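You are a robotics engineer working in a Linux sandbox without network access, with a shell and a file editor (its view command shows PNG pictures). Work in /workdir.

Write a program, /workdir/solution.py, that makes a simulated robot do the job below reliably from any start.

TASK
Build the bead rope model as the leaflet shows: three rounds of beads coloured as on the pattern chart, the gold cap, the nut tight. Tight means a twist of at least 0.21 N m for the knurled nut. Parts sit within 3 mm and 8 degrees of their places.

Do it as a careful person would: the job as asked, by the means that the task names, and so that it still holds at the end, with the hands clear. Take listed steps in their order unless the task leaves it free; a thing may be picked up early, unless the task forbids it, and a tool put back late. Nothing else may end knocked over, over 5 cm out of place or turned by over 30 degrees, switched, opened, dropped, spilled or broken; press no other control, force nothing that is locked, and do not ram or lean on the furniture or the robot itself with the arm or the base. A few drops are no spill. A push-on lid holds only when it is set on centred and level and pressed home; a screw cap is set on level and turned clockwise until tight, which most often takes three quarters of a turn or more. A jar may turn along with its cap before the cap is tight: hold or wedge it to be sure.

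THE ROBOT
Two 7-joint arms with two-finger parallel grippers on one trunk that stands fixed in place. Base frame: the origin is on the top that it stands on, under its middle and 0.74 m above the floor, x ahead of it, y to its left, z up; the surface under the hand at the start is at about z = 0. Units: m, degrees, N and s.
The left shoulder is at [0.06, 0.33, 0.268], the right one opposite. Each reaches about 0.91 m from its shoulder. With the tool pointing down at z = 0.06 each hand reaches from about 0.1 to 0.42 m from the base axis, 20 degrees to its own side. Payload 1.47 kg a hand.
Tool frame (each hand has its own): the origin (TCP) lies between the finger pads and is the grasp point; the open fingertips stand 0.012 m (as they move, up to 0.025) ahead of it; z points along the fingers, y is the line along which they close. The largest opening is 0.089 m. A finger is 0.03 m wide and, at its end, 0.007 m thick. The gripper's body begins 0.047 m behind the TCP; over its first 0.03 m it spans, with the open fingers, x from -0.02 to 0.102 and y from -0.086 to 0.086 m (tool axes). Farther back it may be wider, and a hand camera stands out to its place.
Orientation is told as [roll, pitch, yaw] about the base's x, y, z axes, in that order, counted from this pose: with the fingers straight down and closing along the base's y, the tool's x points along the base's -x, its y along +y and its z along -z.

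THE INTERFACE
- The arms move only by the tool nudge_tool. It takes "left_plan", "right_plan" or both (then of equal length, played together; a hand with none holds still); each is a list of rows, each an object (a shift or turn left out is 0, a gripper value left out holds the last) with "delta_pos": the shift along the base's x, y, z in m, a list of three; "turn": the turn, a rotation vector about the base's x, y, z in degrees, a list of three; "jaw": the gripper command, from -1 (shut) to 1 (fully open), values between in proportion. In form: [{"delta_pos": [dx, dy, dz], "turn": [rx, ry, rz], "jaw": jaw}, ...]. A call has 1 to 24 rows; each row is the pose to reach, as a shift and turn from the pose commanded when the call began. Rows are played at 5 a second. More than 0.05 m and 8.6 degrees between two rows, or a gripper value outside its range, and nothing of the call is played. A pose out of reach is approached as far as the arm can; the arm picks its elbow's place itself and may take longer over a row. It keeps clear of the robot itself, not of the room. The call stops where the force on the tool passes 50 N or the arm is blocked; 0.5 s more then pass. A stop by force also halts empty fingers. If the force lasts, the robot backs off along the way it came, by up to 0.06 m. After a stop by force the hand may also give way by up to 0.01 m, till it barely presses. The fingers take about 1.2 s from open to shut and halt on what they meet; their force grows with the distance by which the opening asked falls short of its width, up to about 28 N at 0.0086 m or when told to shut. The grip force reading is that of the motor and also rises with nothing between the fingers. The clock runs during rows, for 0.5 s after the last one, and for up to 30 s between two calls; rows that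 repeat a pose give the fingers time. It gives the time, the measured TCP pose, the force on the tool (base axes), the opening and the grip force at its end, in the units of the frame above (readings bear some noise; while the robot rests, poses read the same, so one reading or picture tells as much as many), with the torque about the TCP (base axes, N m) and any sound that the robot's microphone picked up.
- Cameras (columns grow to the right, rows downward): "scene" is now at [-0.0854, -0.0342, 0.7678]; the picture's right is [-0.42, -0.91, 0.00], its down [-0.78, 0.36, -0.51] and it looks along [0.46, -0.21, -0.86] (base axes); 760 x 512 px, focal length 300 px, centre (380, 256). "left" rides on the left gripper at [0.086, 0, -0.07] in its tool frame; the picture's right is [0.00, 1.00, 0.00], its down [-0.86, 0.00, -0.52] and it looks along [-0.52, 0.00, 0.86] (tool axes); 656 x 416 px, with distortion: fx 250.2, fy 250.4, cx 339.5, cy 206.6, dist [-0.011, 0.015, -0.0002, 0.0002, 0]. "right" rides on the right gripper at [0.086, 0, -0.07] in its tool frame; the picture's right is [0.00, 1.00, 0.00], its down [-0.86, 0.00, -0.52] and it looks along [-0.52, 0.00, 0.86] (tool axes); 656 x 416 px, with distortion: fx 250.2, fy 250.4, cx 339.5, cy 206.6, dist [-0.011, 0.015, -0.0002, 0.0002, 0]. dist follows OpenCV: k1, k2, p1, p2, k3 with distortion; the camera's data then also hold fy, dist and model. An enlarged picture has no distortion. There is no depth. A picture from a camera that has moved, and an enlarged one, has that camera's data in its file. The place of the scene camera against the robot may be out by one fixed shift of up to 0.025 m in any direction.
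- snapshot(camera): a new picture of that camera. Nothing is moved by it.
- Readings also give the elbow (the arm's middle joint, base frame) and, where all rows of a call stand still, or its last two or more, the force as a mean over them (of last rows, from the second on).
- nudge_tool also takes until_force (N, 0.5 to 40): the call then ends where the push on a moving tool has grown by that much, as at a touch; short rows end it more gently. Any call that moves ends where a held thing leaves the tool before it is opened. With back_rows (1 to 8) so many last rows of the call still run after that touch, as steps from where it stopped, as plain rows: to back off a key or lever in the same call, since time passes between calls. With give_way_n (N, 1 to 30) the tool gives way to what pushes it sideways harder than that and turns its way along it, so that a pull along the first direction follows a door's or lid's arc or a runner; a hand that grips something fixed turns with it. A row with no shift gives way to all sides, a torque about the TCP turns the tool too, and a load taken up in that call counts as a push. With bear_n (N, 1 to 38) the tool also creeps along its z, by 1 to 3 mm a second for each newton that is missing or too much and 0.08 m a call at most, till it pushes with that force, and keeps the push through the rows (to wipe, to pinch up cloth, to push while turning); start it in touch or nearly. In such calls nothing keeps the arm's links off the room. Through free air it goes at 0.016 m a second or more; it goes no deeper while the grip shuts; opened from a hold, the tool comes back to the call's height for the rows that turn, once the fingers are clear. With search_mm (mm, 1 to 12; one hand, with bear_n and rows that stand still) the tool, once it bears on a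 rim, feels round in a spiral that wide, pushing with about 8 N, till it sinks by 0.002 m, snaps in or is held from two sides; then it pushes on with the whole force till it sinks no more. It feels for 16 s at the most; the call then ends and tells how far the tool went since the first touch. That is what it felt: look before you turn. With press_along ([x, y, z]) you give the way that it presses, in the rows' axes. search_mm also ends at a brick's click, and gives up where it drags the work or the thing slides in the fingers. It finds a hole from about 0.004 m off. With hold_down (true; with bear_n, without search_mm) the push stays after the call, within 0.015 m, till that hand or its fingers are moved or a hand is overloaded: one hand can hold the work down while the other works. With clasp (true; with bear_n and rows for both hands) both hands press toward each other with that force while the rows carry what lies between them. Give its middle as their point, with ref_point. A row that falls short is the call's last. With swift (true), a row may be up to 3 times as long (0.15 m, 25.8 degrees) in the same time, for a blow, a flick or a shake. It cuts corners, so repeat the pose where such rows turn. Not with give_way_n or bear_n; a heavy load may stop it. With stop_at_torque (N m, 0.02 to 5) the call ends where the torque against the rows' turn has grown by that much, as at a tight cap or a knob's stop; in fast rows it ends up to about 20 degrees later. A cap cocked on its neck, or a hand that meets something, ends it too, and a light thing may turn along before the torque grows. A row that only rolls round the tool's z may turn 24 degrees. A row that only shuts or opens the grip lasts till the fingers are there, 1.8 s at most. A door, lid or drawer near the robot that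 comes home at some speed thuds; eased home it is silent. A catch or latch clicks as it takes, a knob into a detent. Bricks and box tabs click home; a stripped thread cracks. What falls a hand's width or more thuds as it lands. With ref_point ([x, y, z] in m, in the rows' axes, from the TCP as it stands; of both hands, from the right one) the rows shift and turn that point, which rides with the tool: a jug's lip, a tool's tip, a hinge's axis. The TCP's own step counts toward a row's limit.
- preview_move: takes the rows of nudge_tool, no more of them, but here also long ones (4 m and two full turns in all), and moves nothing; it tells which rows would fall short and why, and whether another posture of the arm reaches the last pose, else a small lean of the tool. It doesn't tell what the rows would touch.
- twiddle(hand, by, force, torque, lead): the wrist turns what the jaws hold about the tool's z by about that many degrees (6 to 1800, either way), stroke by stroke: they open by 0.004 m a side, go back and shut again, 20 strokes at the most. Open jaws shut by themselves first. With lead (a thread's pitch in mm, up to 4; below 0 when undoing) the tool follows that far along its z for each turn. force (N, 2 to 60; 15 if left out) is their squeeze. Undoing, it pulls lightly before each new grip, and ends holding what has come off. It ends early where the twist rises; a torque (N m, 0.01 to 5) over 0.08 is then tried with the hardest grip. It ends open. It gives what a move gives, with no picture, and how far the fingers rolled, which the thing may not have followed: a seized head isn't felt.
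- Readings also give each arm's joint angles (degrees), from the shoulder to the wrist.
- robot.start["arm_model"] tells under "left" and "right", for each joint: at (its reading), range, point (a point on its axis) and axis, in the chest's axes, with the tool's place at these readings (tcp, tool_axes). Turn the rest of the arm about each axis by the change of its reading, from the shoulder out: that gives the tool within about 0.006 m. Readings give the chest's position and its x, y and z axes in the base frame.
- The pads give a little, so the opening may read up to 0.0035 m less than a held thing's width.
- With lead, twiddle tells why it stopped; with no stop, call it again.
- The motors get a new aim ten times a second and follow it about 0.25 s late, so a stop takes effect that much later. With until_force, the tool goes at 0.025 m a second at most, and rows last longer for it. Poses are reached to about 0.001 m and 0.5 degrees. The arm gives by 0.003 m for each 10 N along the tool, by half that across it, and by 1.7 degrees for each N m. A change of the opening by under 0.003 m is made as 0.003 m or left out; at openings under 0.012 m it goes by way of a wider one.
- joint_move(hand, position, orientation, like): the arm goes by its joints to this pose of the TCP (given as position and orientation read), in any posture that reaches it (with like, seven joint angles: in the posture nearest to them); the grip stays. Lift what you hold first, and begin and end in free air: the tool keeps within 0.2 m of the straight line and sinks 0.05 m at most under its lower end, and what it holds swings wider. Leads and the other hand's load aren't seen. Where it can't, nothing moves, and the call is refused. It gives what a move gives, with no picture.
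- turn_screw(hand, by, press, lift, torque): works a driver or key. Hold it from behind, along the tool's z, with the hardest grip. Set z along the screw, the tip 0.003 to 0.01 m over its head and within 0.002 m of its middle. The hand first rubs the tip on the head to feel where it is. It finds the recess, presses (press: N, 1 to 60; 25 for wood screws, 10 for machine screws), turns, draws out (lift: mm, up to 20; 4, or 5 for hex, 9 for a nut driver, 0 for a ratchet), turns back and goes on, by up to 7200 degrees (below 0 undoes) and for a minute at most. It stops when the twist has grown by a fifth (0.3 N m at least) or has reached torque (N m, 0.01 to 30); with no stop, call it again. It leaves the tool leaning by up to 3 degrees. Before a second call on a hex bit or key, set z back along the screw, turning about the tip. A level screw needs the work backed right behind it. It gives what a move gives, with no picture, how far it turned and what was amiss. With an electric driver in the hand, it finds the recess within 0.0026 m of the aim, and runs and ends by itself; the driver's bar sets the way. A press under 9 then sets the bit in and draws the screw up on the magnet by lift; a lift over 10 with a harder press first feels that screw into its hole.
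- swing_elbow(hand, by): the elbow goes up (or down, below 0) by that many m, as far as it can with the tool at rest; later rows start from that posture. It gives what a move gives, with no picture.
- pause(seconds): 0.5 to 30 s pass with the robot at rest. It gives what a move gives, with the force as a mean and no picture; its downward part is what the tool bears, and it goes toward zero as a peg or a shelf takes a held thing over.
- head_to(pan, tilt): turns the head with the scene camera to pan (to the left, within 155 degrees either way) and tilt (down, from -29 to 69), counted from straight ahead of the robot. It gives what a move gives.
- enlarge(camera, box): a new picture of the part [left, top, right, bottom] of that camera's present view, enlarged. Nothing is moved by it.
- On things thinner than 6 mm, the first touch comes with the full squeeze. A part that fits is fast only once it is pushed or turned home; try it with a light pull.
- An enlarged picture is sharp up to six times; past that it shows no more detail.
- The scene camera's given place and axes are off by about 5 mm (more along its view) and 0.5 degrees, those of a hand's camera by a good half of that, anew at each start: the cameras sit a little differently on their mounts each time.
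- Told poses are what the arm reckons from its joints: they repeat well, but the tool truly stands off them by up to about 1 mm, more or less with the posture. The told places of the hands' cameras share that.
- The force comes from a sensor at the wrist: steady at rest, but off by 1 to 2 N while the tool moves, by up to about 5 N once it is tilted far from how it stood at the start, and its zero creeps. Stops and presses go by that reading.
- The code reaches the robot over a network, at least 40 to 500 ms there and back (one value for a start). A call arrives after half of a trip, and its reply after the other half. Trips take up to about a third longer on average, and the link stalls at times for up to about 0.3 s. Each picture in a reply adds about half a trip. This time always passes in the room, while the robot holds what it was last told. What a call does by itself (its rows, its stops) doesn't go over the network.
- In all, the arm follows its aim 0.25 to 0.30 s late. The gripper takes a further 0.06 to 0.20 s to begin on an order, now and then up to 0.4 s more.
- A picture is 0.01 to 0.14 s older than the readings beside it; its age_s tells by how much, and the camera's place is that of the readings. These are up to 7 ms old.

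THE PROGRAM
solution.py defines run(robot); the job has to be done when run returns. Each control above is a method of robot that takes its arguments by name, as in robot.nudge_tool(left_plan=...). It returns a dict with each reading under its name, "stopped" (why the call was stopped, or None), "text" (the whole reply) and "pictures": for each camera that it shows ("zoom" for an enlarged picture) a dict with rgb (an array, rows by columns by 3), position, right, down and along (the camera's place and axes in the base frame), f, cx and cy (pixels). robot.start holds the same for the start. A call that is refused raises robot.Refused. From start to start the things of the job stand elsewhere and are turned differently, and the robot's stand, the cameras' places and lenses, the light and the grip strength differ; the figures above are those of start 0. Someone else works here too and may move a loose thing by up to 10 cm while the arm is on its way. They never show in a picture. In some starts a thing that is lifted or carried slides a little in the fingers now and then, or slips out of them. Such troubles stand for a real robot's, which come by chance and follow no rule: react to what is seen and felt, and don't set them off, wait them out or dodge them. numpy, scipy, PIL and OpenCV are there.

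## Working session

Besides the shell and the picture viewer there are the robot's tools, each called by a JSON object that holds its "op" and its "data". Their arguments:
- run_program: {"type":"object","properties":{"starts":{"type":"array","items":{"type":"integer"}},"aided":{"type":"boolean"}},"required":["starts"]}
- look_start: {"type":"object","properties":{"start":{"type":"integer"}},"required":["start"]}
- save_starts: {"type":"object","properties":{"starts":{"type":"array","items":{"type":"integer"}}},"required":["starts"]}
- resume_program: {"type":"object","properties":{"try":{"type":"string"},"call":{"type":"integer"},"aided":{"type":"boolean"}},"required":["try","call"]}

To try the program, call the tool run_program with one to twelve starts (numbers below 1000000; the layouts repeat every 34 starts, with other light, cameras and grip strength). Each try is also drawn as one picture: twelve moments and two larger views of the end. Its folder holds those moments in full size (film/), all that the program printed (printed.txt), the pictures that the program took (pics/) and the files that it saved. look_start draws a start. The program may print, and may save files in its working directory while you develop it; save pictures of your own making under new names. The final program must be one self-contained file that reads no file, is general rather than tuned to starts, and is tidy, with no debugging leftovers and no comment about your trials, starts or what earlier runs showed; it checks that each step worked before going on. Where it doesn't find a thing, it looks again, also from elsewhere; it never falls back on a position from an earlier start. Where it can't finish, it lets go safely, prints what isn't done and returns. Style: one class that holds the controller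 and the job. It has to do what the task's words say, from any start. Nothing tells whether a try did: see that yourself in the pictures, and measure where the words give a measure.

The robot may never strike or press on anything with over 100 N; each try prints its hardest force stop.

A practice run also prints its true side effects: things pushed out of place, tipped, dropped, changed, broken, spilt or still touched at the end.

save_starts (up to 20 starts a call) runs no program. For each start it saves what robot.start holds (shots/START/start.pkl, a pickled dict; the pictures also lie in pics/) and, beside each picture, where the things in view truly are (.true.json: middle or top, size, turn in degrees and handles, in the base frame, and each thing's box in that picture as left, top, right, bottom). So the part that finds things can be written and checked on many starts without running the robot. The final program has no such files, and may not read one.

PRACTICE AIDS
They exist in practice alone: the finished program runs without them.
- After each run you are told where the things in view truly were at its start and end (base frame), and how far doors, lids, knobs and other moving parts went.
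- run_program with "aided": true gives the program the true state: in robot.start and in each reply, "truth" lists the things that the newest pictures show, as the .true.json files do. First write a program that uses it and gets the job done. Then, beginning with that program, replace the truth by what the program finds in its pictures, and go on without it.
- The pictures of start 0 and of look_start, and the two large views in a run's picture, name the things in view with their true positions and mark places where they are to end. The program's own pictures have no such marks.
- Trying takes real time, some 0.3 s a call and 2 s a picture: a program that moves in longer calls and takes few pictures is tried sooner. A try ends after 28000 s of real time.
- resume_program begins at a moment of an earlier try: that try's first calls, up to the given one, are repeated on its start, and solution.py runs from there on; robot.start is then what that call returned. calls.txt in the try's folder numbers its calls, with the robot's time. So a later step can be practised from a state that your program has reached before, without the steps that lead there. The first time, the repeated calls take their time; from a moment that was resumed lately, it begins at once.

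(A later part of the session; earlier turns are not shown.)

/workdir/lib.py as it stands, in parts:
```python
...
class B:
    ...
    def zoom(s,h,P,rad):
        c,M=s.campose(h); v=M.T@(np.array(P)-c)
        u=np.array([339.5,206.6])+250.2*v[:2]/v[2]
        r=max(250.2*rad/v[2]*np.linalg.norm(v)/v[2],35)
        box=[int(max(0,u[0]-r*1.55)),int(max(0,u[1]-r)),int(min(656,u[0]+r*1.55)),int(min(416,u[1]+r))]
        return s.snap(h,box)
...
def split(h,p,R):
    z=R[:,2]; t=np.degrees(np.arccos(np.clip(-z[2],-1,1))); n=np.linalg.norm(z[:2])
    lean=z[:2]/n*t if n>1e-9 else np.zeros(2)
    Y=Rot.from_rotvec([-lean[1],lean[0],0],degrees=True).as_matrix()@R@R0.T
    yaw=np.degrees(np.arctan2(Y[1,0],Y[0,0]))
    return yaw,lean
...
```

{"op": "run_program", "data": {"starts": [30,31,32,33,5001,5010,5019,5028,7003,7012,7021,7030]}}

```text
start 30: the program ran to its end; ended at 1385 s after 866 calls; force stops 0; side effects: none; picture: runs/039_start30/film.png
truly, at the start (base frame, m): pin stand middle [0.476, -0.248, 0.068], turned 42.0 degrees; pink model bead middle [0.516, -0.134, 0.011], turned -56.0 degrees; yellow model bead middle [0.492, -0.462, 0.011], turned -45.0 degrees; teal model bead middle [0.413, -0.562, 0.011], turned 34.0 degrees; pink model bead middle [0.339, -0.206, 0.011], turned 1.0 degrees; yellow model bead middle [0.243, -0.364, 0.011], turned -161.0 degrees; teal model bead middle [0.566, -0.558, 0.011], turned -51.0 degrees; teal model bead middle [0.371, -0.299, 0.011], turned -87.0 degrees; pink model bead middle [0.585, -0.493, 0.011], turned 18.0 degrees; yellow model bead middle [0.441, -0.126, 0.011], turned -86.0 degrees; teal model bead middle [0.207, -0.286, 0.011], turned 92.0 degrees; pink model bead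 middle [0.379, 0.014, 0.011], turned -150.0 degrees; yellow model bead middle [0.629, -0.435, 0.011], turned -95.0 degrees; yellow model bead middle [0.298, -0.505, 0.011], turned -117.0 degrees; teal model bead middle [0.635, -0.306, 0.011], turned 135.0 degrees; pink model bead middle [0.557, -0.327, 0.011], turned 68.0 degrees
truly, at the end (base frame, m): pin stand middle [0.476, -0.248, 0.068], turned 42.0 degrees; pink model bead middle [0.446, -0.238, 0.059], turned -70.0 degrees; yellow model bead middle [0.502, -0.226, 0.059], turned -7.0 degrees; teal model bead middle [0.47, -0.215, 0.059], turned 72.0 degrees; pink model bead middle [0.47, -0.216, 0.037], turned -15.0 degrees; yellow model bead middle [0.469, -0.215, 0.081], turned -49.0 degrees; teal model bead middle [0.444, -0.237, 0.081], turned 8.0 degrees; teal model bead middle [0.452, -0.269, 0.037], turned -69.0 degrees; pink model bead middle [0.501, -0.225, 0.081], turned 65.0 degrees; yellow model bead middle [0.445, -0.238, 0.037], turned -97.0 degrees; teal model bead middle [0.507, -0.257, 0.081], turned 87.0 degrees; pink model bead middle [0.452, -0.269, 0.081], turned 175.0 degrees; yellow model bead middle [0.452, -0.269, 0.059], turned -50.0 degrees; yellow model bead middle [0.483, -0.28, 0.081], turned -52.0 degrees; teal model bead middle [0.484, -0.28, 0.059], turned 162.0 degrees; pink model bead middle [0.483, -0.28, 0.037], turned 88.0 degrees
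The bead rope model is built and its nut is tight: it bore 0.44 N m.

start 31: the program ran to its end; ended at 1161 s after 787 calls; force stops 0; side effects: none; picture: runs/039_start31/film.png
truly, at the start (base frame, m): pin stand middle [0.434, -0.185, 0.068], turned -140.0 degrees; pink model bead middle [0.642, -0.348, 0.011], turned -129.0 degrees; yellow model bead middle [0.531, -0.295, 0.011], turned 11.0 degrees; teal model bead middle [0.595, -0.507, 0.011], turned 39.0 degrees; pink model bead middle [0.294, -0.143, 0.011], turned 19.0 degrees; yellow model bead middle [0.492, -0.085, 0.011], turned -89.0 degrees; teal model bead middle [0.61, -0.297, 0.011], turned -90.0 degrees; teal model bead middle [0.393, -0.446, 0.011], turned -163.0 degrees; pink model bead middle [0.425, -0.4, 0.011], turned 80.0 degrees; yellow model bead middle [0.299, -0.342, 0.011], turned -161.0 degrees; teal model bead middle [0.268, 0.003, 0.011], turned -152.0 degrees; pink model bead middle [0.566, -0.154, 0.011], turned 107.0 degrees; yellow model bead middle [0.498, -0.478, 0.011], turned 61.0 degrees; yellow model bead middle [0.562, -0.42, 0.011], turned -140.0 degrees; teal model bead middle [0.239, -0.271, 0.011], turned 45.0 degrees; pink model bead middle [0.712, -0.428, 0.011], turned 127.0 degrees
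truly, at the end (base frame, m): pin stand middle [0.434, -0.185, 0.068], turned -141.0 degrees; pink model bead middle [0.428, -0.153, 0.081], turned -90.0 degrees; yellow model bead middle [0.409, -0.206, 0.037], turned 19.0 degrees; teal model bead middle [0.408, -0.207, 0.081], turned 67.0 degrees; yellow model bead middle [0.402, -0.174, 0.081], turned -87.0 degrees; teal model bead middle [0.428, -0.152, 0.037], turned -57.0 degrees; teal model bead middle [0.403, -0.174, 0.059], turned -97.0 degrees; pink model bead middle [0.458, -0.164, 0.059], turned 116.0 degrees; teal model bead middle [0.439, -0.217, 0.037], turned -170.0 degrees; pink model bead middle [0.409, -0.207, 0.059], turned 110.0 degrees; yellow model bead middle [0.464, -0.197, 0.081], turned 145.0 degrees; yellow model bead middle [0.44, -0.217, 0.059], turned -102.0 degrees; teal model bead middle [0.459, -0.165, 0.081], turned 66.0 degrees; pink model bead middle [0.439, -0.218, 0.081], turned 168.0 degrees; yellow model bead middle [0.459, -0.164, 0.037], turned 76.0 degrees; teal model bead middle [0.464, -0.198, 0.059], turned -15.0 degrees
The bead rope model is built and its nut is tight: it bore 0.53 N m.

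start 32: the program ran to its end; ended at 1375 s after 852 calls; force stops 0; side effects: none; picture: runs/039_start32/film.png
truly, at the start (base frame, m): pin stand middle [0.474, -0.295, 0.068], turned 15.0 degrees; pink model bead middle [0.331, -0.214, 0.011], turned 175.0 degrees; yellow model bead middle [0.741, -0.382, 0.011], turned 157.0 degrees; teal model bead middle [0.637, -0.247, 0.011], turned -118.0 degrees; pink model bead middle [0.387, -0.089, 0.011], turned 38.0 degrees; yellow model bead middle [0.096, -0.101, 0.011], turned 56.0 degrees; teal model bead middle [0.636, -0.448, 0.011], turned -28.0 degrees; teal model bead middle [0.571, -0.504, 0.011], turned -127.0 degrees; pink model bead middle [0.157, -0.189, 0.011], turned 132.0 degrees; yellow model bead middle [0.565, -0.152, 0.011], turned -42.0 degrees; teal model bead middle [0.294, -0.12, 0.011], turned -7.0 degrees; pink model bead middle [0.372, -0.429, 0.011], turned 70.0 degrees; yellow model bead middle [0.525, -0.544, 0.011], turned 132.0 degrees; yellow model bead middle [0.305, -0.449, 0.011], turned 133.0 degrees; teal model bead middle [0.689, -0.199, 0.011], turned -158.0 degrees; pink model bead middle [0.217, -0.219, 0.011], turned 19.0 degrees
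truly, at the end (base frame, m): pin stand middle [0.474, -0.295, 0.068], turned 15.0 degrees; pink model bead middle [0.498, -0.318, 0.037], turned 175.0 degrees; yellow model bead middle [0.497, -0.319, 0.081], turned -158.0 degrees; teal model bead middle [0.466, -0.326, 0.037], turned -97.0 degrees; pink model bead middle [0.442, -0.303, 0.059], turned 6.0 degrees; yellow model bead middle [0.451, -0.272, 0.081], turned -28.0 degrees; teal model bead middle [0.451, -0.272, 0.059], turned -2.0 degrees; teal model bead middle [0.442, -0.304, 0.081], turned -101.0 degrees; yellow model bead middle [0.442, -0.303, 0.037], turned -71.0 degrees; teal model bead middle [0.498, -0.318, 0.059], turned -15.0 degrees; pink model bead middle [0.45, -0.272, 0.037], turned 117.0 degrees; yellow model bead middle [0.466, -0.327, 0.059], turned -172.0 degrees; yellow model bead middle [0.483, -0.264, 0.059], turned 166.0 degrees; teal model bead middle [0.506, -0.286, 0.081], turned -91.0 degrees; pink model bead middle [0.483, -0.264, 0.081], turned -129.0 degrees; yellow model bead middle [0.506, -0.287, 0.037], turned -177.0 degrees
Trying again: no teal part was found within reach
Trying again: no teal part was found within reach
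Trying again: no teal part was found within reach
Trying again: no teal part was found within reach
The bead rope model is built and its nut is tight: it bore 0.37 N m.

start 33: the program ran to its end; ended at 1019 s after 737 calls; force stops 0; side effects: none; picture: runs/039_start33/film.png
truly, at the start (base frame, m): pin stand middle [0.478, -0.224, 0.068], turned -42.0 degrees; pink model bead middle [0.636, -0.481, 0.011], turned -142.0 degrees; yellow model bead middle [0.621, -0.548, 0.011], turned -131.0 degrees; teal model bead middle [0.541, -0.369, 0.011], turned -135.0 degrees; pink model bead middle [0.33, -0.249, 0.011], turned 91.0 degrees; yellow model bead middle [0.515, -0.445, 0.011], turned -38.0 degrees; teal model bead middle [0.407, -0.533, 0.011], turned 20.0 degrees; teal model bead middle [0.413, -0.14, 0.011], turned -130.0 degrees; pink model bead middle [0.639, -0.251, 0.011], turned 160.0 degrees; yellow model bead middle [0.351, 0.048, 0.011], turned -30.0 degrees; teal model bead middle [0.368, -0.402, 0.011], turned 167.0 degrees; pink model bead middle [0.265, -0.188, 0.011], turned 74.0 degrees; yellow model bead middle [0.605, -0.297, 0.011], turned 160.0 degrees; yellow model bead middle [0.379, -0.328, 0.011], turned -140.0 degrees; teal model bead middle [0.308, -0.065, 0.011], turned 138.0 degrees; pink model bead middle [0.437, -0.384, 0.011], turned 87.0 degrees
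truly, at the end (base frame, m): pin stand middle [0.478, -0.224, 0.068], turned -43.0 degrees; pink model bead middle [0.47, -0.256, 0.081], turned -113.0 degrees; yellow model bead middle [0.453, -0.202, 0.081], turned -92.0 degrees; teal model bead middle [0.471, -0.257, 0.037], turned -102.0 degrees; pink model bead middle [0.502, -0.247, 0.037], turned 113.0 degrees; yellow model bead middle [0.485, -0.192, 0.059], turned 15.0 degrees; teal model bead middle [0.454, -0.202, 0.059], turned 69.0 degrees; teal model bead middle [0.485, -0.192, 0.037], turned -154.0 degrees; pink model bead middle [0.446, -0.234, 0.059], turned 160.0 degrees; yellow model bead middle [0.502, -0.247, 0.081], turned -69.0 degrees; teal model bead middle [0.502, -0.246, 0.059], turned -146.0 degrees; pink model bead middle [0.484, -0.192, 0.081], turned 69.0 degrees; yellow model bead middle [0.446, -0.235, 0.037], turned 174.0 degrees; yellow model bead middle [0.509, -0.215, 0.037], turned -107.0 degrees; teal model bead middle [0.445, -0.234, 0.081], turned 100.0 degrees; pink model bead middle [0.453, -0.203, 0.037], turned 108.0 degrees
The bead rope model is built and its nut is tight: it bore 0.54 N m.

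start 5001: the program ran to its end; ended at 1305 s after 894 calls; force stops 0; side effects: none; picture: runs/039_start5001/film.png
truly, at the start (base frame, m): pin stand middle [0.391, -0.193, 0.068], turned -130.0 degrees; pink model bead middle [0.536, -0.608, 0.011], turned 179.0 degrees; yellow model bead middle [0.344, -0.311, 0.011], turned -127.0 degrees; teal model bead middle [0.467, -0.464, 0.011], turned -17.0 degrees; pink model bead middle [0.214, -0.154, 0.011], turned 135.0 degrees; yellow model bead middle [0.168, -0.223, 0.011], turned 157.0 degrees; teal model bead middle [0.497, -0.293, 0.011], turned -131.0 degrees; teal model bead middle [0.384, -0.572, 0.011], turned 64.0 degrees; pink model bead middle [0.647, -0.491, 0.011], turned -167.0 degrees; yellow model bead middle [0.435, -0.321, 0.011], turned -172.0 degrees; teal model bead middle [0.193, -0.339, 0.011], turned 119.0 degrees; pink model bead middle [0.271, -0.098, 0.011], turned 20.0 degrees; yellow model bead middle [0.477, -0.382, 0.011], turned -143.0 degrees; yellow model bead middle [0.396, -0.432, 0.011], turned 160.0 degrees; teal model bead middle [0.206, 0.024, 0.011], turned -131.0 degrees; pink model bead middle [0.555, -0.453, 0.011], turned 66.0 degrees
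truly, at the end (base frame, m): pin stand middle [0.391, -0.193, 0.068], turned -131.0 degrees; pink model bead middle [0.369, -0.218, 0.081], turned -131.0 degrees; yellow model bead middle [0.359, -0.187, 0.037], turned -72.0 degrees; teal model bead middle [0.38, -0.162, 0.059], turned 39.0 degrees; pink model bead middle [0.359, -0.187, 0.059], turned -173.0 degrees; yellow model bead middle [0.38, -0.163, 0.081], turned 135.0 degrees; teal model bead middle [0.412, -0.169, 0.037], turned -116.0 degrees; teal model bead middle [0.358, -0.188, 0.081], turned 110.0 degrees; pink model bead middle [0.412, -0.168, 0.081], turned -149.0 degrees; yellow model bead middle [0.423, -0.2, 0.037], turned -133.0 degrees; pink model bead middle [0.38, -0.162, 0.037], turned -1.0 degrees; yellow model bead middle [0.413, -0.169, 0.059], turned -109.0 degrees; yellow model bead middle [0.369, -0.218, 0.059], turned -153.0 degrees; pink model bead middle [0.424, -0.199, 0.059], turned 113.0 degrees; teal model bead middle [0.37, -0.219, 0.037], turned 117.0 degrees; pink model bead middle [0.401, -0.225, 0.037], turned -66.0 degrees
Trying again: a part slipped out of the fingers
Trying again: a part slipped out of the fingers
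The bead rope model is built and its nut is tight: it bore 0.51 N m.

start 5010: the program ran to its end; ended at 1304 s after 821 calls; force stops 0; side effects: none; picture: runs/039_start5010/film.png
truly, at the start (base frame, m): pin stand middle [0.474, -0.219, 0.068], turned -45.0 degrees; pink model bead middle [0.414, -0.527, 0.011], turned 165.0 degrees; yellow model bead middle [0.612, -0.48, 0.011], turned 30.0 degrees; teal model bead middle [0.58, -0.388, 0.011], turned 144.0 degrees; pink model bead middle [0.255, -0.07, 0.011], turned -6.0 degrees; yellow model bead middle [0.319, -0.211, 0.011], turned -150.0 degrees; teal model bead middle [0.494, -0.391, 0.011], turned -53.0 degrees; teal model bead middle [0.687, -0.559, 0.011], turned -119.0 degrees; pink model bead middle [0.393, -0.374, 0.011], turned -15.0 degrees; yellow model bead middle [0.216, -0.273, 0.011], turned -30.0 degrees; teal model bead middle [0.167, -0.132, 0.011], turned 157.0 degrees; pink model bead middle [0.433, -0.104, 0.011], turned -156.0 degrees; yellow model bead middle [0.563, -0.292, 0.011], turned -179.0 degrees; yellow model bead middle [0.516, -0.498, 0.011], turned 46.0 degrees; teal model bead middle [0.684, -0.275, 0.011], turned -40.0 degrees; pink model bead middle [0.345, -0.32, 0.011], turned -131.0 degrees
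truly, at the end (base frame, m): pin stand middle [0.474, -0.219, 0.068], turned -45.0 degrees; pink model bead middle [0.466, -0.252, 0.081], turned -154.0 degrees; yellow model bead middle [0.466, -0.25, 0.059], turned 85.0 degrees; teal model bead middle [0.466, -0.251, 0.037], turned -180.0 degrees; pink model bead middle [0.483, -0.187, 0.081], turned -38.0 degrees; yellow model bead middle [0.442, -0.227, 0.037], turned -168.0 degrees; teal model bead middle [0.483, -0.188, 0.037], turned -44.0 degrees; teal model bead middle [0.442, -0.227, 0.081], turned -83.0 degrees; pink model bead middle [0.442, -0.227, 0.059], turned -8.0 degrees; yellow model bead middle [0.45, -0.196, 0.081], turned -30.0 degrees; teal model bead middle [0.451, -0.196, 0.059], turned 113.0 degrees; pink model bead middle [0.498, -0.243, 0.037], turned -167.0 degrees; yellow model bead middle [0.506, -0.21, 0.037], turned -143.0 degrees; yellow model bead middle [0.483, -0.188, 0.059], turned 99.0 degrees; teal model bead middle [0.506, -0.21, 0.081], turned 3.0 degrees; pink model bead middle [0.451, -0.196, 0.037], turned -109.0 degrees
Trying again: a part slipped out of the fingers
The bead rope model is built and its nut is tight: it bore 0.48 N m.

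start 5019: the program ran to its end; ended at 1348 s after 889 calls; force stops 0; side effects: none; picture: runs/039_start5019/film.png
truly, at the start (base frame, m): pin stand middle [0.376, -0.174, 0.068], turned -45.0 degrees; pink model bead middle [0.421, -0.328, 0.011], turned -131.0 degrees; yellow model bead middle [0.224, -0.354, 0.011], turned 7.0 degrees; teal model bead middle [0.592, -0.296, 0.011], turned -138.0 degrees; pink model bead middle [0.149, 0.083, 0.011], turned -49.0 degrees; yellow model bead middle [0.036, 0.123, 0.011], turned -11.0 degrees; teal model bead middle [0.621, -0.385, 0.011], turned 88.0 degrees; teal model bead middle [0.442, -0.041, 0.011], turned 74.0 degrees; pink model bead middle [0.292, -0.318, 0.011], turned -161.0 degrees; yellow model bead middle [0.164, -0.255, 0.011], turned -104.0 degrees; teal model bead middle [0.29, 0.104, 0.011], turned -127.0 degrees; pink model bead middle [0.121, -0.126, 0.011], turned -90.0 degrees; yellow model bead middle [0.491, -0.313, 0.011], turned 52.0 degrees; yellow model bead middle [0.528, -0.482, 0.011], turned 84.0 degrees; teal model bead middle [0.589, -0.151, 0.011], turned 111.0 degrees; pink model bead middle [0.508, -0.131, 0.011], turned -100.0 degrees
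truly, at the end (base frame, m): pin stand middle [0.376, -0.174, 0.068], turned -45.0 degrees; pink model bead middle [0.345, -0.183, 0.059], turned -99.0 degrees; yellow model bead middle [0.399, -0.197, 0.081], turned 68.0 degrees; teal model bead middle [0.399, -0.197, 0.059], turned -103.0 degrees; pink model bead middle [0.368, -0.206, 0.081], turned -94.0 degrees; yellow model bead middle [0.368, -0.206, 0.059], turned -80.0 degrees; teal model bead middle [0.344, -0.183, 0.081], turned 112.0 degrees; teal model bead middle [0.368, -0.206, 0.037], turned 55.0 degrees; pink model bead middle [0.407, -0.165, 0.059], turned -116.0 degrees; yellow model bead middle [0.353, -0.151, 0.081], turned -112.0 degrees; teal model bead middle [0.353, -0.151, 0.059], turned -159.0 degrees; pink model bead middle [0.385, -0.142, 0.081], turned -111.0 degrees; yellow model bead middle [0.344, -0.183, 0.037], turned 64.0 degrees; yellow model bead middle [0.385, -0.142, 0.059], turned 105.0 degrees; teal model bead middle [0.385, -0.141, 0.037], turned 154.0 degrees; pink model bead middle [0.399, -0.196, 0.037], turned -57.0 degrees
Trying again: a part slipped out of the fingers
The bead rope model is built and its nut is tight: it bore 0.38 N m.

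start 5028: the program ran to its end; ended at 1092 s after 828 calls; force stops 0; side effects: none; picture: runs/039_start5028/film.png
truly, at the start (base frame, m): pin stand middle [0.476, -0.248, 0.068], turned 42.0 degrees; pink model bead middle [0.516, -0.134, 0.011], turned -56.0 degrees; yellow model bead middle [0.492, -0.462, 0.011], turned -45.0 degrees; teal model bead middle [0.413, -0.562, 0.011], turned 34.0 degrees; pink model bead middle [0.339, -0.206, 0.011], turned 1.0 degrees; teal model bead middle [0.566, -0.558, 0.011], turned -51.0 degrees; teal model bead middle [0.371, -0.299, 0.011], turned -87.0 degrees; pink model bead middle [0.585, -0.493, 0.011], turned 18.0 degrees; yellow model bead middle [0.441, -0.126, 0.011], turned -86.0 degrees; teal model bead middle [0.207, -0.286, 0.011], turned 92.0 degrees; pink model bead middle [0.379, 0.014, 0.011], turned -150.0 degrees; yellow model bead middle [0.629, -0.435, 0.011], turned -95.0 degrees; yellow model bead middle [0.298, -0.505, 0.011], turned -117.0 degrees; teal model bead middle [0.635, -0.306, 0.011], turned 135.0 degrees; pink model bead middle [0.557, -0.327, 0.011], turned 68.0 degrees; yellow model bead middle [0.269, -0.172, 0.011], turned 44.0 degrees
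truly, at the end (base frame, m): pin stand middle [0.476, -0.248, 0.068], turned 42.0 degrees; pink model bead middle [0.444, -0.238, 0.059], turned -54.0 degrees; yellow model bead middle [0.5, -0.225, 0.059], turned -9.0 degrees; teal model bead middle [0.469, -0.215, 0.059], turned 89.0 degrees; pink model bead middle [0.47, -0.215, 0.037], turned -21.0 degrees; yellow model bead middle [0.469, -0.216, 0.081], turned -49.0 degrees; teal model bead middle [0.444, -0.237, 0.081], turned 4.0 degrees; teal model bead middle [0.452, -0.269, 0.037], turned -67.0 degrees; pink model bead middle [0.5, -0.225, 0.081], turned 66.0 degrees; yellow model bead middle [0.446, -0.238, 0.037], turned -83.0 degrees; teal model bead middle [0.508, -0.257, 0.081], turned 85.0 degrees; pink model bead middle [0.452, -0.271, 0.081], turned 172.0 degrees; yellow model bead middle [0.452, -0.27, 0.059], turned -69.0 degrees; yellow model bead middle [0.483, -0.28, 0.081], turned -55.0 degrees; teal model bead middle [0.483, -0.279, 0.059], turned 163.0 degrees; pink model bead middle [0.483, -0.279, 0.037], turned 79.0 degrees
Trying again: a part slipped out of the fingers
The bead rope model is built and its nut is tight: it bore 0.43 N m.

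start 7003: the program ran to its end; ended at 1118 s after 757 calls; force stops 0; side effects: none; picture: runs/039_start7003/film.png
truly, at the start (base frame, m): pin stand middle [0.478, -0.224, 0.068], turned -42.0 degrees; pink model bead middle [0.636, -0.481, 0.011], turned -142.0 degrees; yellow model bead middle [0.621, -0.548, 0.011], turned -131.0 degrees; teal model bead middle [0.541, -0.369, 0.011], turned -135.0 degrees; pink model bead middle [0.33, -0.249, 0.011], turned 91.0 degrees; yellow model bead middle [0.515, -0.445, 0.011], turned -38.0 degrees; teal model bead middle [0.407, -0.533, 0.011], turned 20.0 degrees; teal model bead middle [0.413, -0.14, 0.011], turned -130.0 degrees; pink model bead middle [0.639, -0.251, 0.011], turned 160.0 degrees; yellow model bead middle [0.351, 0.048, 0.011], turned -30.0 degrees; teal model bead middle [0.368, -0.402, 0.011], turned 167.0 degrees; pink model bead middle [0.265, -0.188, 0.011], turned 74.0 degrees; yellow model bead middle [0.605, -0.297, 0.011], turned 160.0 degrees; yellow model bead middle [0.379, -0.328, 0.011], turned -140.0 degrees; teal model bead middle [0.308, -0.065, 0.011], turned 138.0 degrees; pink model bead middle [0.437, -0.384, 0.011], turned 87.0 degrees
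truly, at the end (base frame, m): pin stand middle [0.478, -0.224, 0.068], turned -43.0 degrees; pink model bead middle [0.47, -0.256, 0.081], turned -115.0 degrees; yellow model bead middle [0.453, -0.203, 0.081], turned -95.0 degrees; teal model bead middle [0.471, -0.256, 0.037], turned -102.0 degrees; pink model bead middle [0.502, -0.246, 0.037], turned 111.0 degrees; yellow model bead middle [0.484, -0.192, 0.059], turned 10.0 degrees; teal model bead middle [0.453, -0.202, 0.059], turned 71.0 degrees; teal model bead middle [0.485, -0.192, 0.037], turned -153.0 degrees; pink model bead middle [0.508, -0.215, 0.059], turned -176.0 degrees; yellow model bead middle [0.501, -0.246, 0.081], turned -65.0 degrees; teal model bead middle [0.501, -0.247, 0.059], turned -157.0 degrees; pink model bead middle [0.484, -0.191, 0.081], turned 59.0 degrees; yellow model bead middle [0.446, -0.234, 0.037], turned 173.0 degrees; yellow model bead middle [0.508, -0.215, 0.037], turned -107.0 degrees; teal model bead middle [0.445, -0.234, 0.081], turned 104.0 degrees; pink model bead middle [0.453, -0.202, 0.037], turned 104.0 degrees
The bead rope model is built and its nut is tight: it bore 0.44 N m.

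start 7012: the program ran to its end; ended at 1424 s after 935 calls; force stops 0; side effects: none; picture: runs/039_start7012/film.png
truly, at the start (base frame, m): pin stand middle [0.522, -0.187, 0.068], turned -128.0 degrees; pink model bead middle [0.827, -0.347, 0.011], turned 50.0 degrees; yellow model bead middle [0.605, -0.596, 0.011], turned 117.0 degrees; teal model bead middle [0.712, -0.398, 0.011], turned -97.0 degrees; pink model bead middle [0.25, -0.326, 0.011], turned 47.0 degrees; yellow model bead middle [0.165, -0.02, 0.011], turned 31.0 degrees; teal model bead middle [0.677, -0.321, 0.011], turned 136.0 degrees; teal model bead middle [0.743, -0.348, 0.011], turned 136.0 degrees; pink model bead middle [0.348, -0.387, 0.011], turned -68.0 degrees; yellow model bead middle [0.192, -0.1, 0.011], turned -53.0 degrees; teal model bead middle [0.492, -0.384, 0.011], turned 18.0 degrees; pink model bead middle [0.418, -0.32, 0.011], turned -135.0 degrees; yellow model bead middle [0.678, -0.59, 0.011], turned 108.0 degrees; yellow model bead middle [0.676, -0.448, 0.011], turned 105.0 degrees; teal model bead middle [0.271, -0.17, 0.011], turned -120.0 degrees; pink model bead middle [0.414, -0.006, 0.011], turned 102.0 degrees
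truly, at the end (base frame, m): pin stand middle [0.522, -0.186, 0.068], turned -128.0 degrees; pink model bead middle [0.501, -0.212, 0.081], turned -127.0 degrees; yellow model bead middle [0.501, -0.213, 0.059], turned 173.0 degrees; teal model bead middle [0.554, -0.191, 0.081], turned 59.0 degrees; pink model bead middle [0.542, -0.16, 0.081], turned -83.0 degrees; yellow model bead middle [0.541, -0.16, 0.059], turned -16.0 degrees; teal model bead middle [0.534, -0.216, 0.059], turned 176.0 degrees; teal model bead middle [0.489, -0.181, 0.081], turned -163.0 degrees; pink model bead middle [0.554, -0.19, 0.059], turned -33.0 degrees; yellow model bead middle [0.554, -0.191, 0.037], turned -81.0 degrees; teal model bead middle [0.542, -0.161, 0.037], turned 78.0 degrees; pink model bead middle [0.509, -0.157, 0.037], turned -99.0 degrees; yellow model bead middle [0.509, -0.156, 0.081], turned 150.0 degrees; yellow model bead middle [0.489, -0.182, 0.037], turned 152.0 degrees; teal model bead middle [0.51, -0.156, 0.059], turned -136.0 degrees; pink model bead middle [0.489, -0.182, 0.059], turned 99.0 degrees
Trying again: a part slipped out of the fingers
Trying again: a part slipped out of the fingers
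The bead rope model is built and its nut is tight: it bore 0.54 N m.

start 7021: the program ran to its end; ended at 1085 s after 811 calls; force stops 0; side effects: none; picture: runs/039_start7021/film.png
truly, at the start (base frame, m): pin stand middle [0.517, -0.187, 0.068], turned 55.0 degrees; pink model bead middle [0.39, -0.258, 0.011], turned 65.0 degrees; yellow model bead middle [0.593, -0.437, 0.011], turned -55.0 degrees; teal model bead middle [0.735, -0.539, 0.011], turned -36.0 degrees; pink model bead middle [0.235, -0.292, 0.011], turned -5.0 degrees; yellow model bead middle [0.434, -0.091, 0.011], turned 164.0 degrees; teal model bead middle [0.638, -0.358, 0.011], turned 81.0 degrees; teal model bead middle [0.517, -0.581, 0.011], turned -133.0 degrees; pink model bead middle [0.402, -0.374, 0.011], turned 91.0 degrees; yellow model bead middle [0.139, -0.004, 0.011], turned 104.0 degrees; teal model bead middle [0.158, -0.33, 0.011], turned 30.0 degrees; pink model bead middle [0.168, -0.184, 0.011], turned 142.0 degrees; yellow model bead middle [0.462, -0.404, 0.011], turned -79.0 degrees; yellow model bead middle [0.629, -0.495, 0.011], turned 121.0 degrees; teal model bead middle [0.205, -0.141, 0.011], turned -69.0 degrees; pink model bead middle [0.311, -0.156, 0.011], turned 2.0 degrees
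truly, at the end (base frame, m): pin stand middle [0.517, -0.187, 0.068], turned 54.0 degrees; pink model bead middle [0.531, -0.217, 0.037], turned 82.0 degrees; yellow model bead middle [0.537, -0.16, 0.059], turned -22.0 degrees; teal model bead middle [0.485, -0.185, 0.081], turned -163.0 degrees; pink model bead middle [0.537, -0.161, 0.081], turned -144.0 degrees; yellow model bead middle [0.485, -0.184, 0.037], turned -158.0 degrees; teal model bead middle [0.537, -0.16, 0.037], turned 131.0 degrees; teal model bead middle [0.504, -0.158, 0.059], turned -89.0 degrees; pink model bead middle [0.485, -0.183, 0.059], turned 137.0 degrees; yellow model bead middle [0.504, -0.158, 0.081], turned 179.0 degrees; teal model bead middle [0.55, -0.19, 0.081], turned 36.0 degrees; pink model bead middle [0.499, -0.214, 0.081], turned -57.0 degrees; yellow model bead middle [0.549, -0.19, 0.037], turned -40.0 degrees; yellow model bead middle [0.499, -0.214, 0.059], turned 168.0 degrees; pink model bead middle [0.504, -0.156, 0.037], turned 3.0 degrees; yellow model bead middle [0.532, -0.217, 0.081], turned -41.0 degrees
Trying again: a part slipped out of the fingers
Trying again: a part slipped out of the fingers
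The bead rope model is built and its nut is tight: it bore 0.44 N m.

start 7030: the program ran to its end; ended at 1233 s after 890 calls; force stops 0; side effects: none; picture: runs/039_start7030/film.png
truly, at the start (base frame, m): pin stand middle [0.445, -0.137, 0.068], turned 153.0 degrees; pink model bead middle [0.443, -0.343, 0.011], turned -123.0 degrees; yellow model bead middle [0.382, -0.279, 0.011], turned -44.0 degrees; teal model bead middle [0.602, -0.365, 0.011], turned 23.0 degrees; pink model bead middle [0.105, 0.143, 0.011], turned -24.0 degrees; yellow model bead middle [0.185, -0.127, 0.011], turned 119.0 degrees; teal model bead middle [0.554, -0.205, 0.011], turned -76.0 degrees; teal model bead middle [0.474, -0.39, 0.011], turned 112.0 degrees; pink model bead middle [0.579, -0.308, 0.011], turned -4.0 degrees; yellow model bead middle [0.168, -0.031, 0.011], turned -155.0 degrees; teal model bead middle [0.34, -0.014, 0.011], turned -100.0 degrees; pink model bead middle [0.128, 0.016, 0.011], turned -177.0 degrees; yellow model bead middle [0.339, -0.232, 0.011], turned 5.0 degrees; yellow model bead middle [0.426, -0.462, 0.011], turned 147.0 degrees; teal model bead middle [0.307, -0.346, 0.011], turned -13.0 degrees; pink model bead middle [0.391, -0.521, 0.011], turned -108.0 degrees
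truly, at the end (base frame, m): pin stand middle [0.445, -0.137, 0.068], turned 153.0 degrees; pink model bead middle [0.443, -0.104, 0.037], turned -107.0 degrees; yellow model bead middle [0.416, -0.122, 0.037], turned -3.0 degrees; teal model bead middle [0.474, -0.152, 0.081], turned 3.0 degrees; pink model bead middle [0.475, -0.151, 0.059], turned -62.0 degrees; yellow model bead middle [0.474, -0.151, 0.037], turned 100.0 degrees; teal model bead middle [0.472, -0.119, 0.037], turned -37.0 degrees; teal model bead middle [0.416, -0.123, 0.081], turned 168.0 degrees; pink model bead middle [0.448, -0.169, 0.037], turned 11.0 degrees; yellow model bead middle [0.418, -0.155, 0.059], turned 170.0 degrees; teal model bead middle [0.418, -0.154, 0.037], turned -109.0 degrees; pink model bead middle [0.472, -0.119, 0.081], turned -167.0 degrees; yellow model bead middle [0.473, -0.119, 0.059], turned -11.0 degrees; teal model bead middle [0.443, -0.104, 0.059], turned 24.0 degrees; pink model bead middle [0.416, -0.122, 0.059], turned -39.0 degrees; yellow model bead middle [0.443, -0.104, 0.081], turned -103.0 degrees
The bead rope model is built and its nut is tight: it bore 0.54 N m.
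```

```bash
cd /workdir; ls runs/039_start32/film; rm -f v/a.png; python3 - <<'E'
import glob
from PIL import Image, ImageDraw
S=[30,31,32,33,5001,5010,5019,5028,7003,7012,7021,7030]
W=Image.new('RGB',(4*380,3*241))
for i,s in enumerate(S):
    f=sorted(glob.glob('runs/039_start%d/pics/*zoom.png'%s),key=lambda p:int(p.split('/')[-1].split('_')[0]))[-1]
    im=Image.open(f).convert('RGB').resize((380,241)); ImageDraw.Draw(im).text((4,4),str(s),fill=(255,0,0)); W.paste(im,(380*(i%4),241*(i//4)))
W.save('v/a.png')
E
```

```text
00_0s.png
01_50s.png
02_82s.png
03_134s.png
04_211s.png
05_330s.png
06_456s.png
07_627s.png
08_774s.png
09_952s.png
10_1114s.png
11_1375s.png
```

View /workdir/v/a.png

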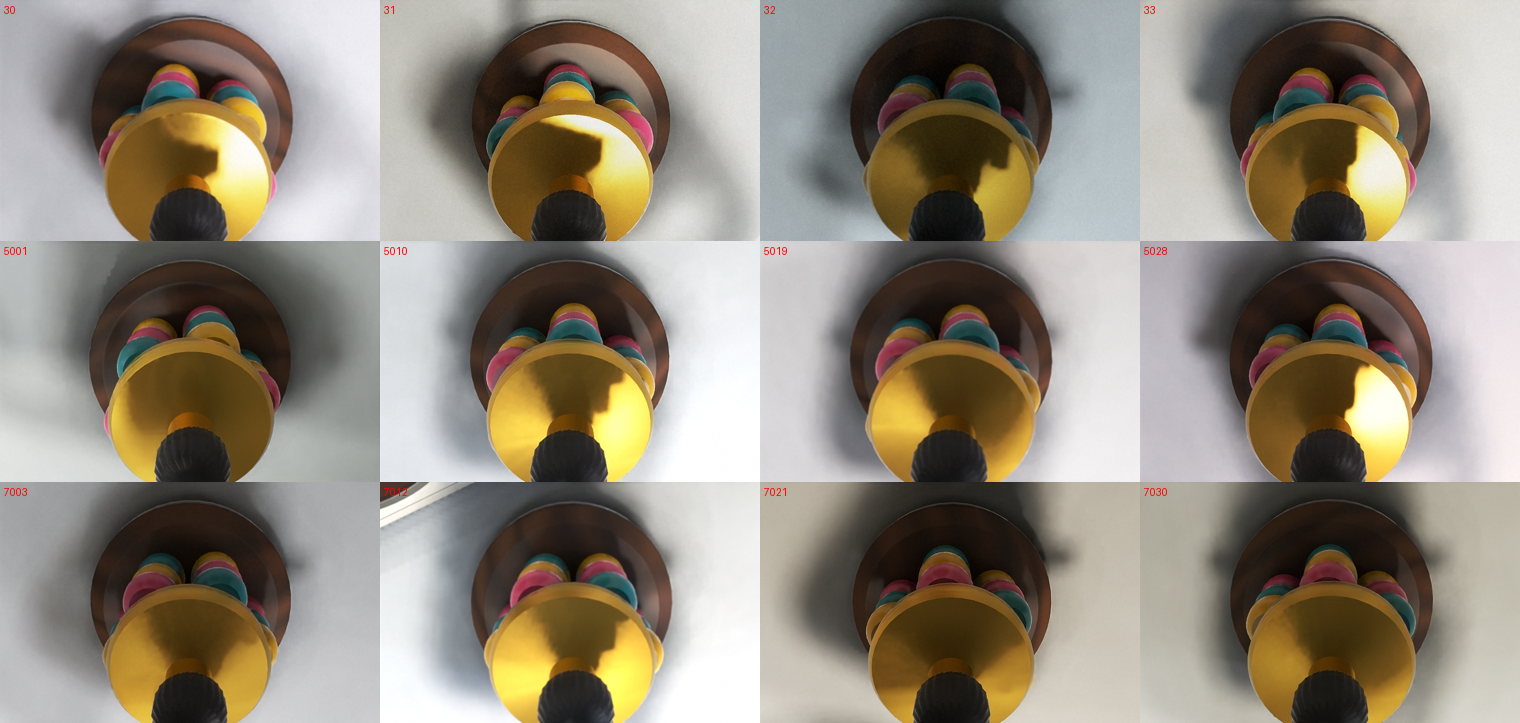

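View /workdir/runs/039_start32/film.png

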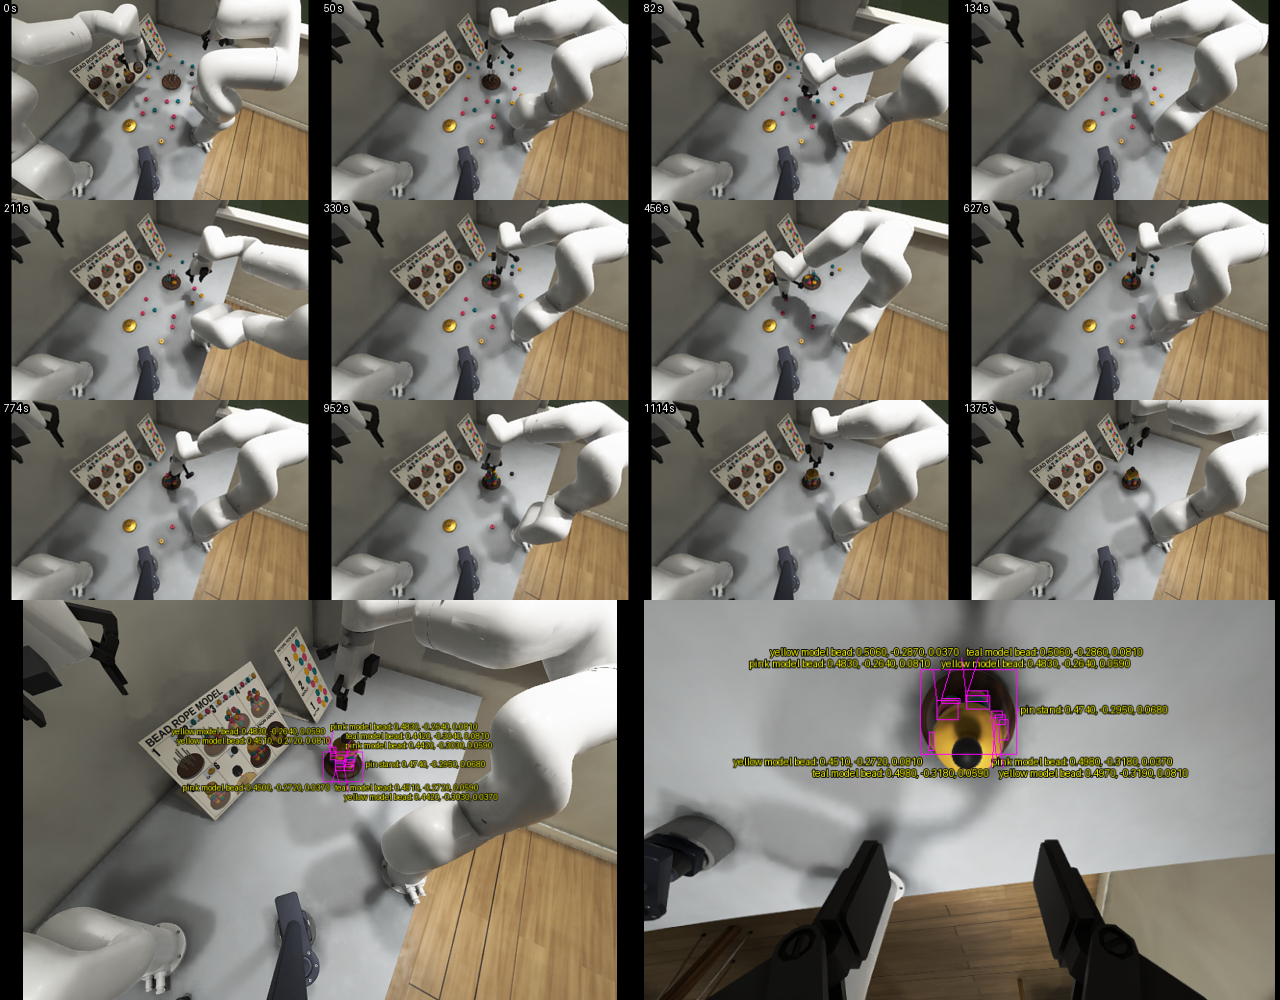

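```bash
cd /workdir && md5sum solution.py final_039.py && ls && cat mk.sh && ls runs | tail -15 && wc -l solution.py
```

```text
5b6c62a2ae22198dfb9960c84719d5c2  solution.py
5b6c62a2ae22198dfb9960c84719d5c2  final_039.py
ba.pkl
ba.py
ba2.py
chk.py
e33.py
e34.py
e35.py
e36.py
e5.npy
ed.py
final_034.py
final_039.py
ld.py
lib.py
m1.py
m2.py
m3.py
m4.py
m5.py
m6.py
m7.py
mk.sh
mkres.py
mont.py
nl.py
nl2.py
off.py
parts
parts_019
parts_021
parts_024
parts_030
parts_033
parts_038
pics
runs
sh.py
shots
slips.py
solution.py
start0
survey.pkl
t1.py
t10.py
t11.py
t12.py
t13.pkl
t13.py
t14.py
t15.py
t16.py
t17.py
t18.py
t19.py
t1b.py
t2.py
t20.py
t21.py
t22.py
t23.py
t24.pkl
t24.py
t25.py
t26.py
t27.py
t28.py
t29.py
t3.py
t30.py
t31.py
t32.py
t33.py
t34.py
t35.py
t36.py
t37.py
t38.py
t39.py
t4.py
t40.py
t41.py
t42.py
t43.py
t44.py
t45.pkl
t45.py
t46.py
t47.py
t48.py
t49.py
t5.py
t6.py
t7.py
t8.py
t9.py
tr.py
v
#!/bin/bash
cd /workdir
if [ "$1" = final ]; then cat parts/[0-8]*.py > solution.py; else cat parts/[0-8]*.py parts/90_dev.py parts/${1:-91_run.py} > solution.py; fi
python3 -m pyflakes solution.py 2>/dev/null; python3 -c "import ast;ast.parse(open('solution.py').read())"; wc -l solution.py
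038_start61
038_start62
038_start63
039_start30
039_start31
039_start32
039_start33
039_start5001
039_start5010
039_start5019
039_start5028
039_start7003
039_start7012
039_start7021
039_start7030
1635 solution.py
```

```bash
cd /workdir && cat runs/039_start32/printed.txt; ls runs/039_start32 runs/039_start32/pics | head -120
```

```text
Trying again: no teal part was found within reach
Trying again: no teal part was found within reach
Trying again: no teal part was found within reach
Trying again: no teal part was found within reach
The bead rope model is built and its nut is tight: it bore 0.37 N m.
runs/039_start32:
calls.txt
film
film.png
pics
printed.txt
solution.py

runs/039_start32/pics:
000_left.json
000_left.png
000_right.json
000_right.png
000_scene.json
000_scene.png
003_right.json
003_right.png
006_right.json
006_right.png
009_right.json
009_right.png
011_right.json
011_right.png
014_right.json
014_right.png
016_right.json
016_right.png
021_right.json
021_right.png
023_zoom.json
023_zoom.png
029_right.json
029_right.png
031_zoom.json
031_zoom.png
036_right.json
036_right.png
038_zoom.json
038_zoom.png
043_right.json
043_right.png
045_zoom.json
045_zoom.png
051_zoom.json
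051_zoom.png
057_right.json
057_right.png
061_right.json
061_right.png
063_zoom.json
063_zoom.png
075_zoom.json
075_zoom.png
083_zoom.json
083_zoom.png
094_zoom.json
094_zoom.png
098_right.json
098_right.png
102_right.json
102_right.png
104_zoom.json
104_zoom.png
117_zoom.json
117_zoom.png
123_zoom.json
123_zoom.png
130_zoom.json
130_zoom.png
135_right.json
135_right.png
138_right.json
138_right.png
140_zoom.json
140_zoom.png
151_zoom.json
151_zoom.png
158_zoom.json
158_zoom.png
168_zoom.json
168_zoom.png
174_right.json
174_right.png
177_right.json
177_right.png
179_zoom.json
179_zoom.png
189_zoom.json
189_zoom.png
195_zoom.json
195_zoom.png
205_zoom.json
205_zoom.png
208_right.json
208_right.png
211_right.json
211_right.png
213_zoom.json
213_zoom.png
223_zoom.json
223_zoom.png
230_zoom.json
230_zoom.png
238_zoom.json
238_zoom.png
242_right.json
242_right.png
245_right.json
245_right.png
248_zoom.json
248_zoom.png
257_zoom.json
257_zoom.png
264_zoom.json
264_zoom.png
273_zoom.json
273_zoom.png
277_right.json
277_right.png
280_right.json
```

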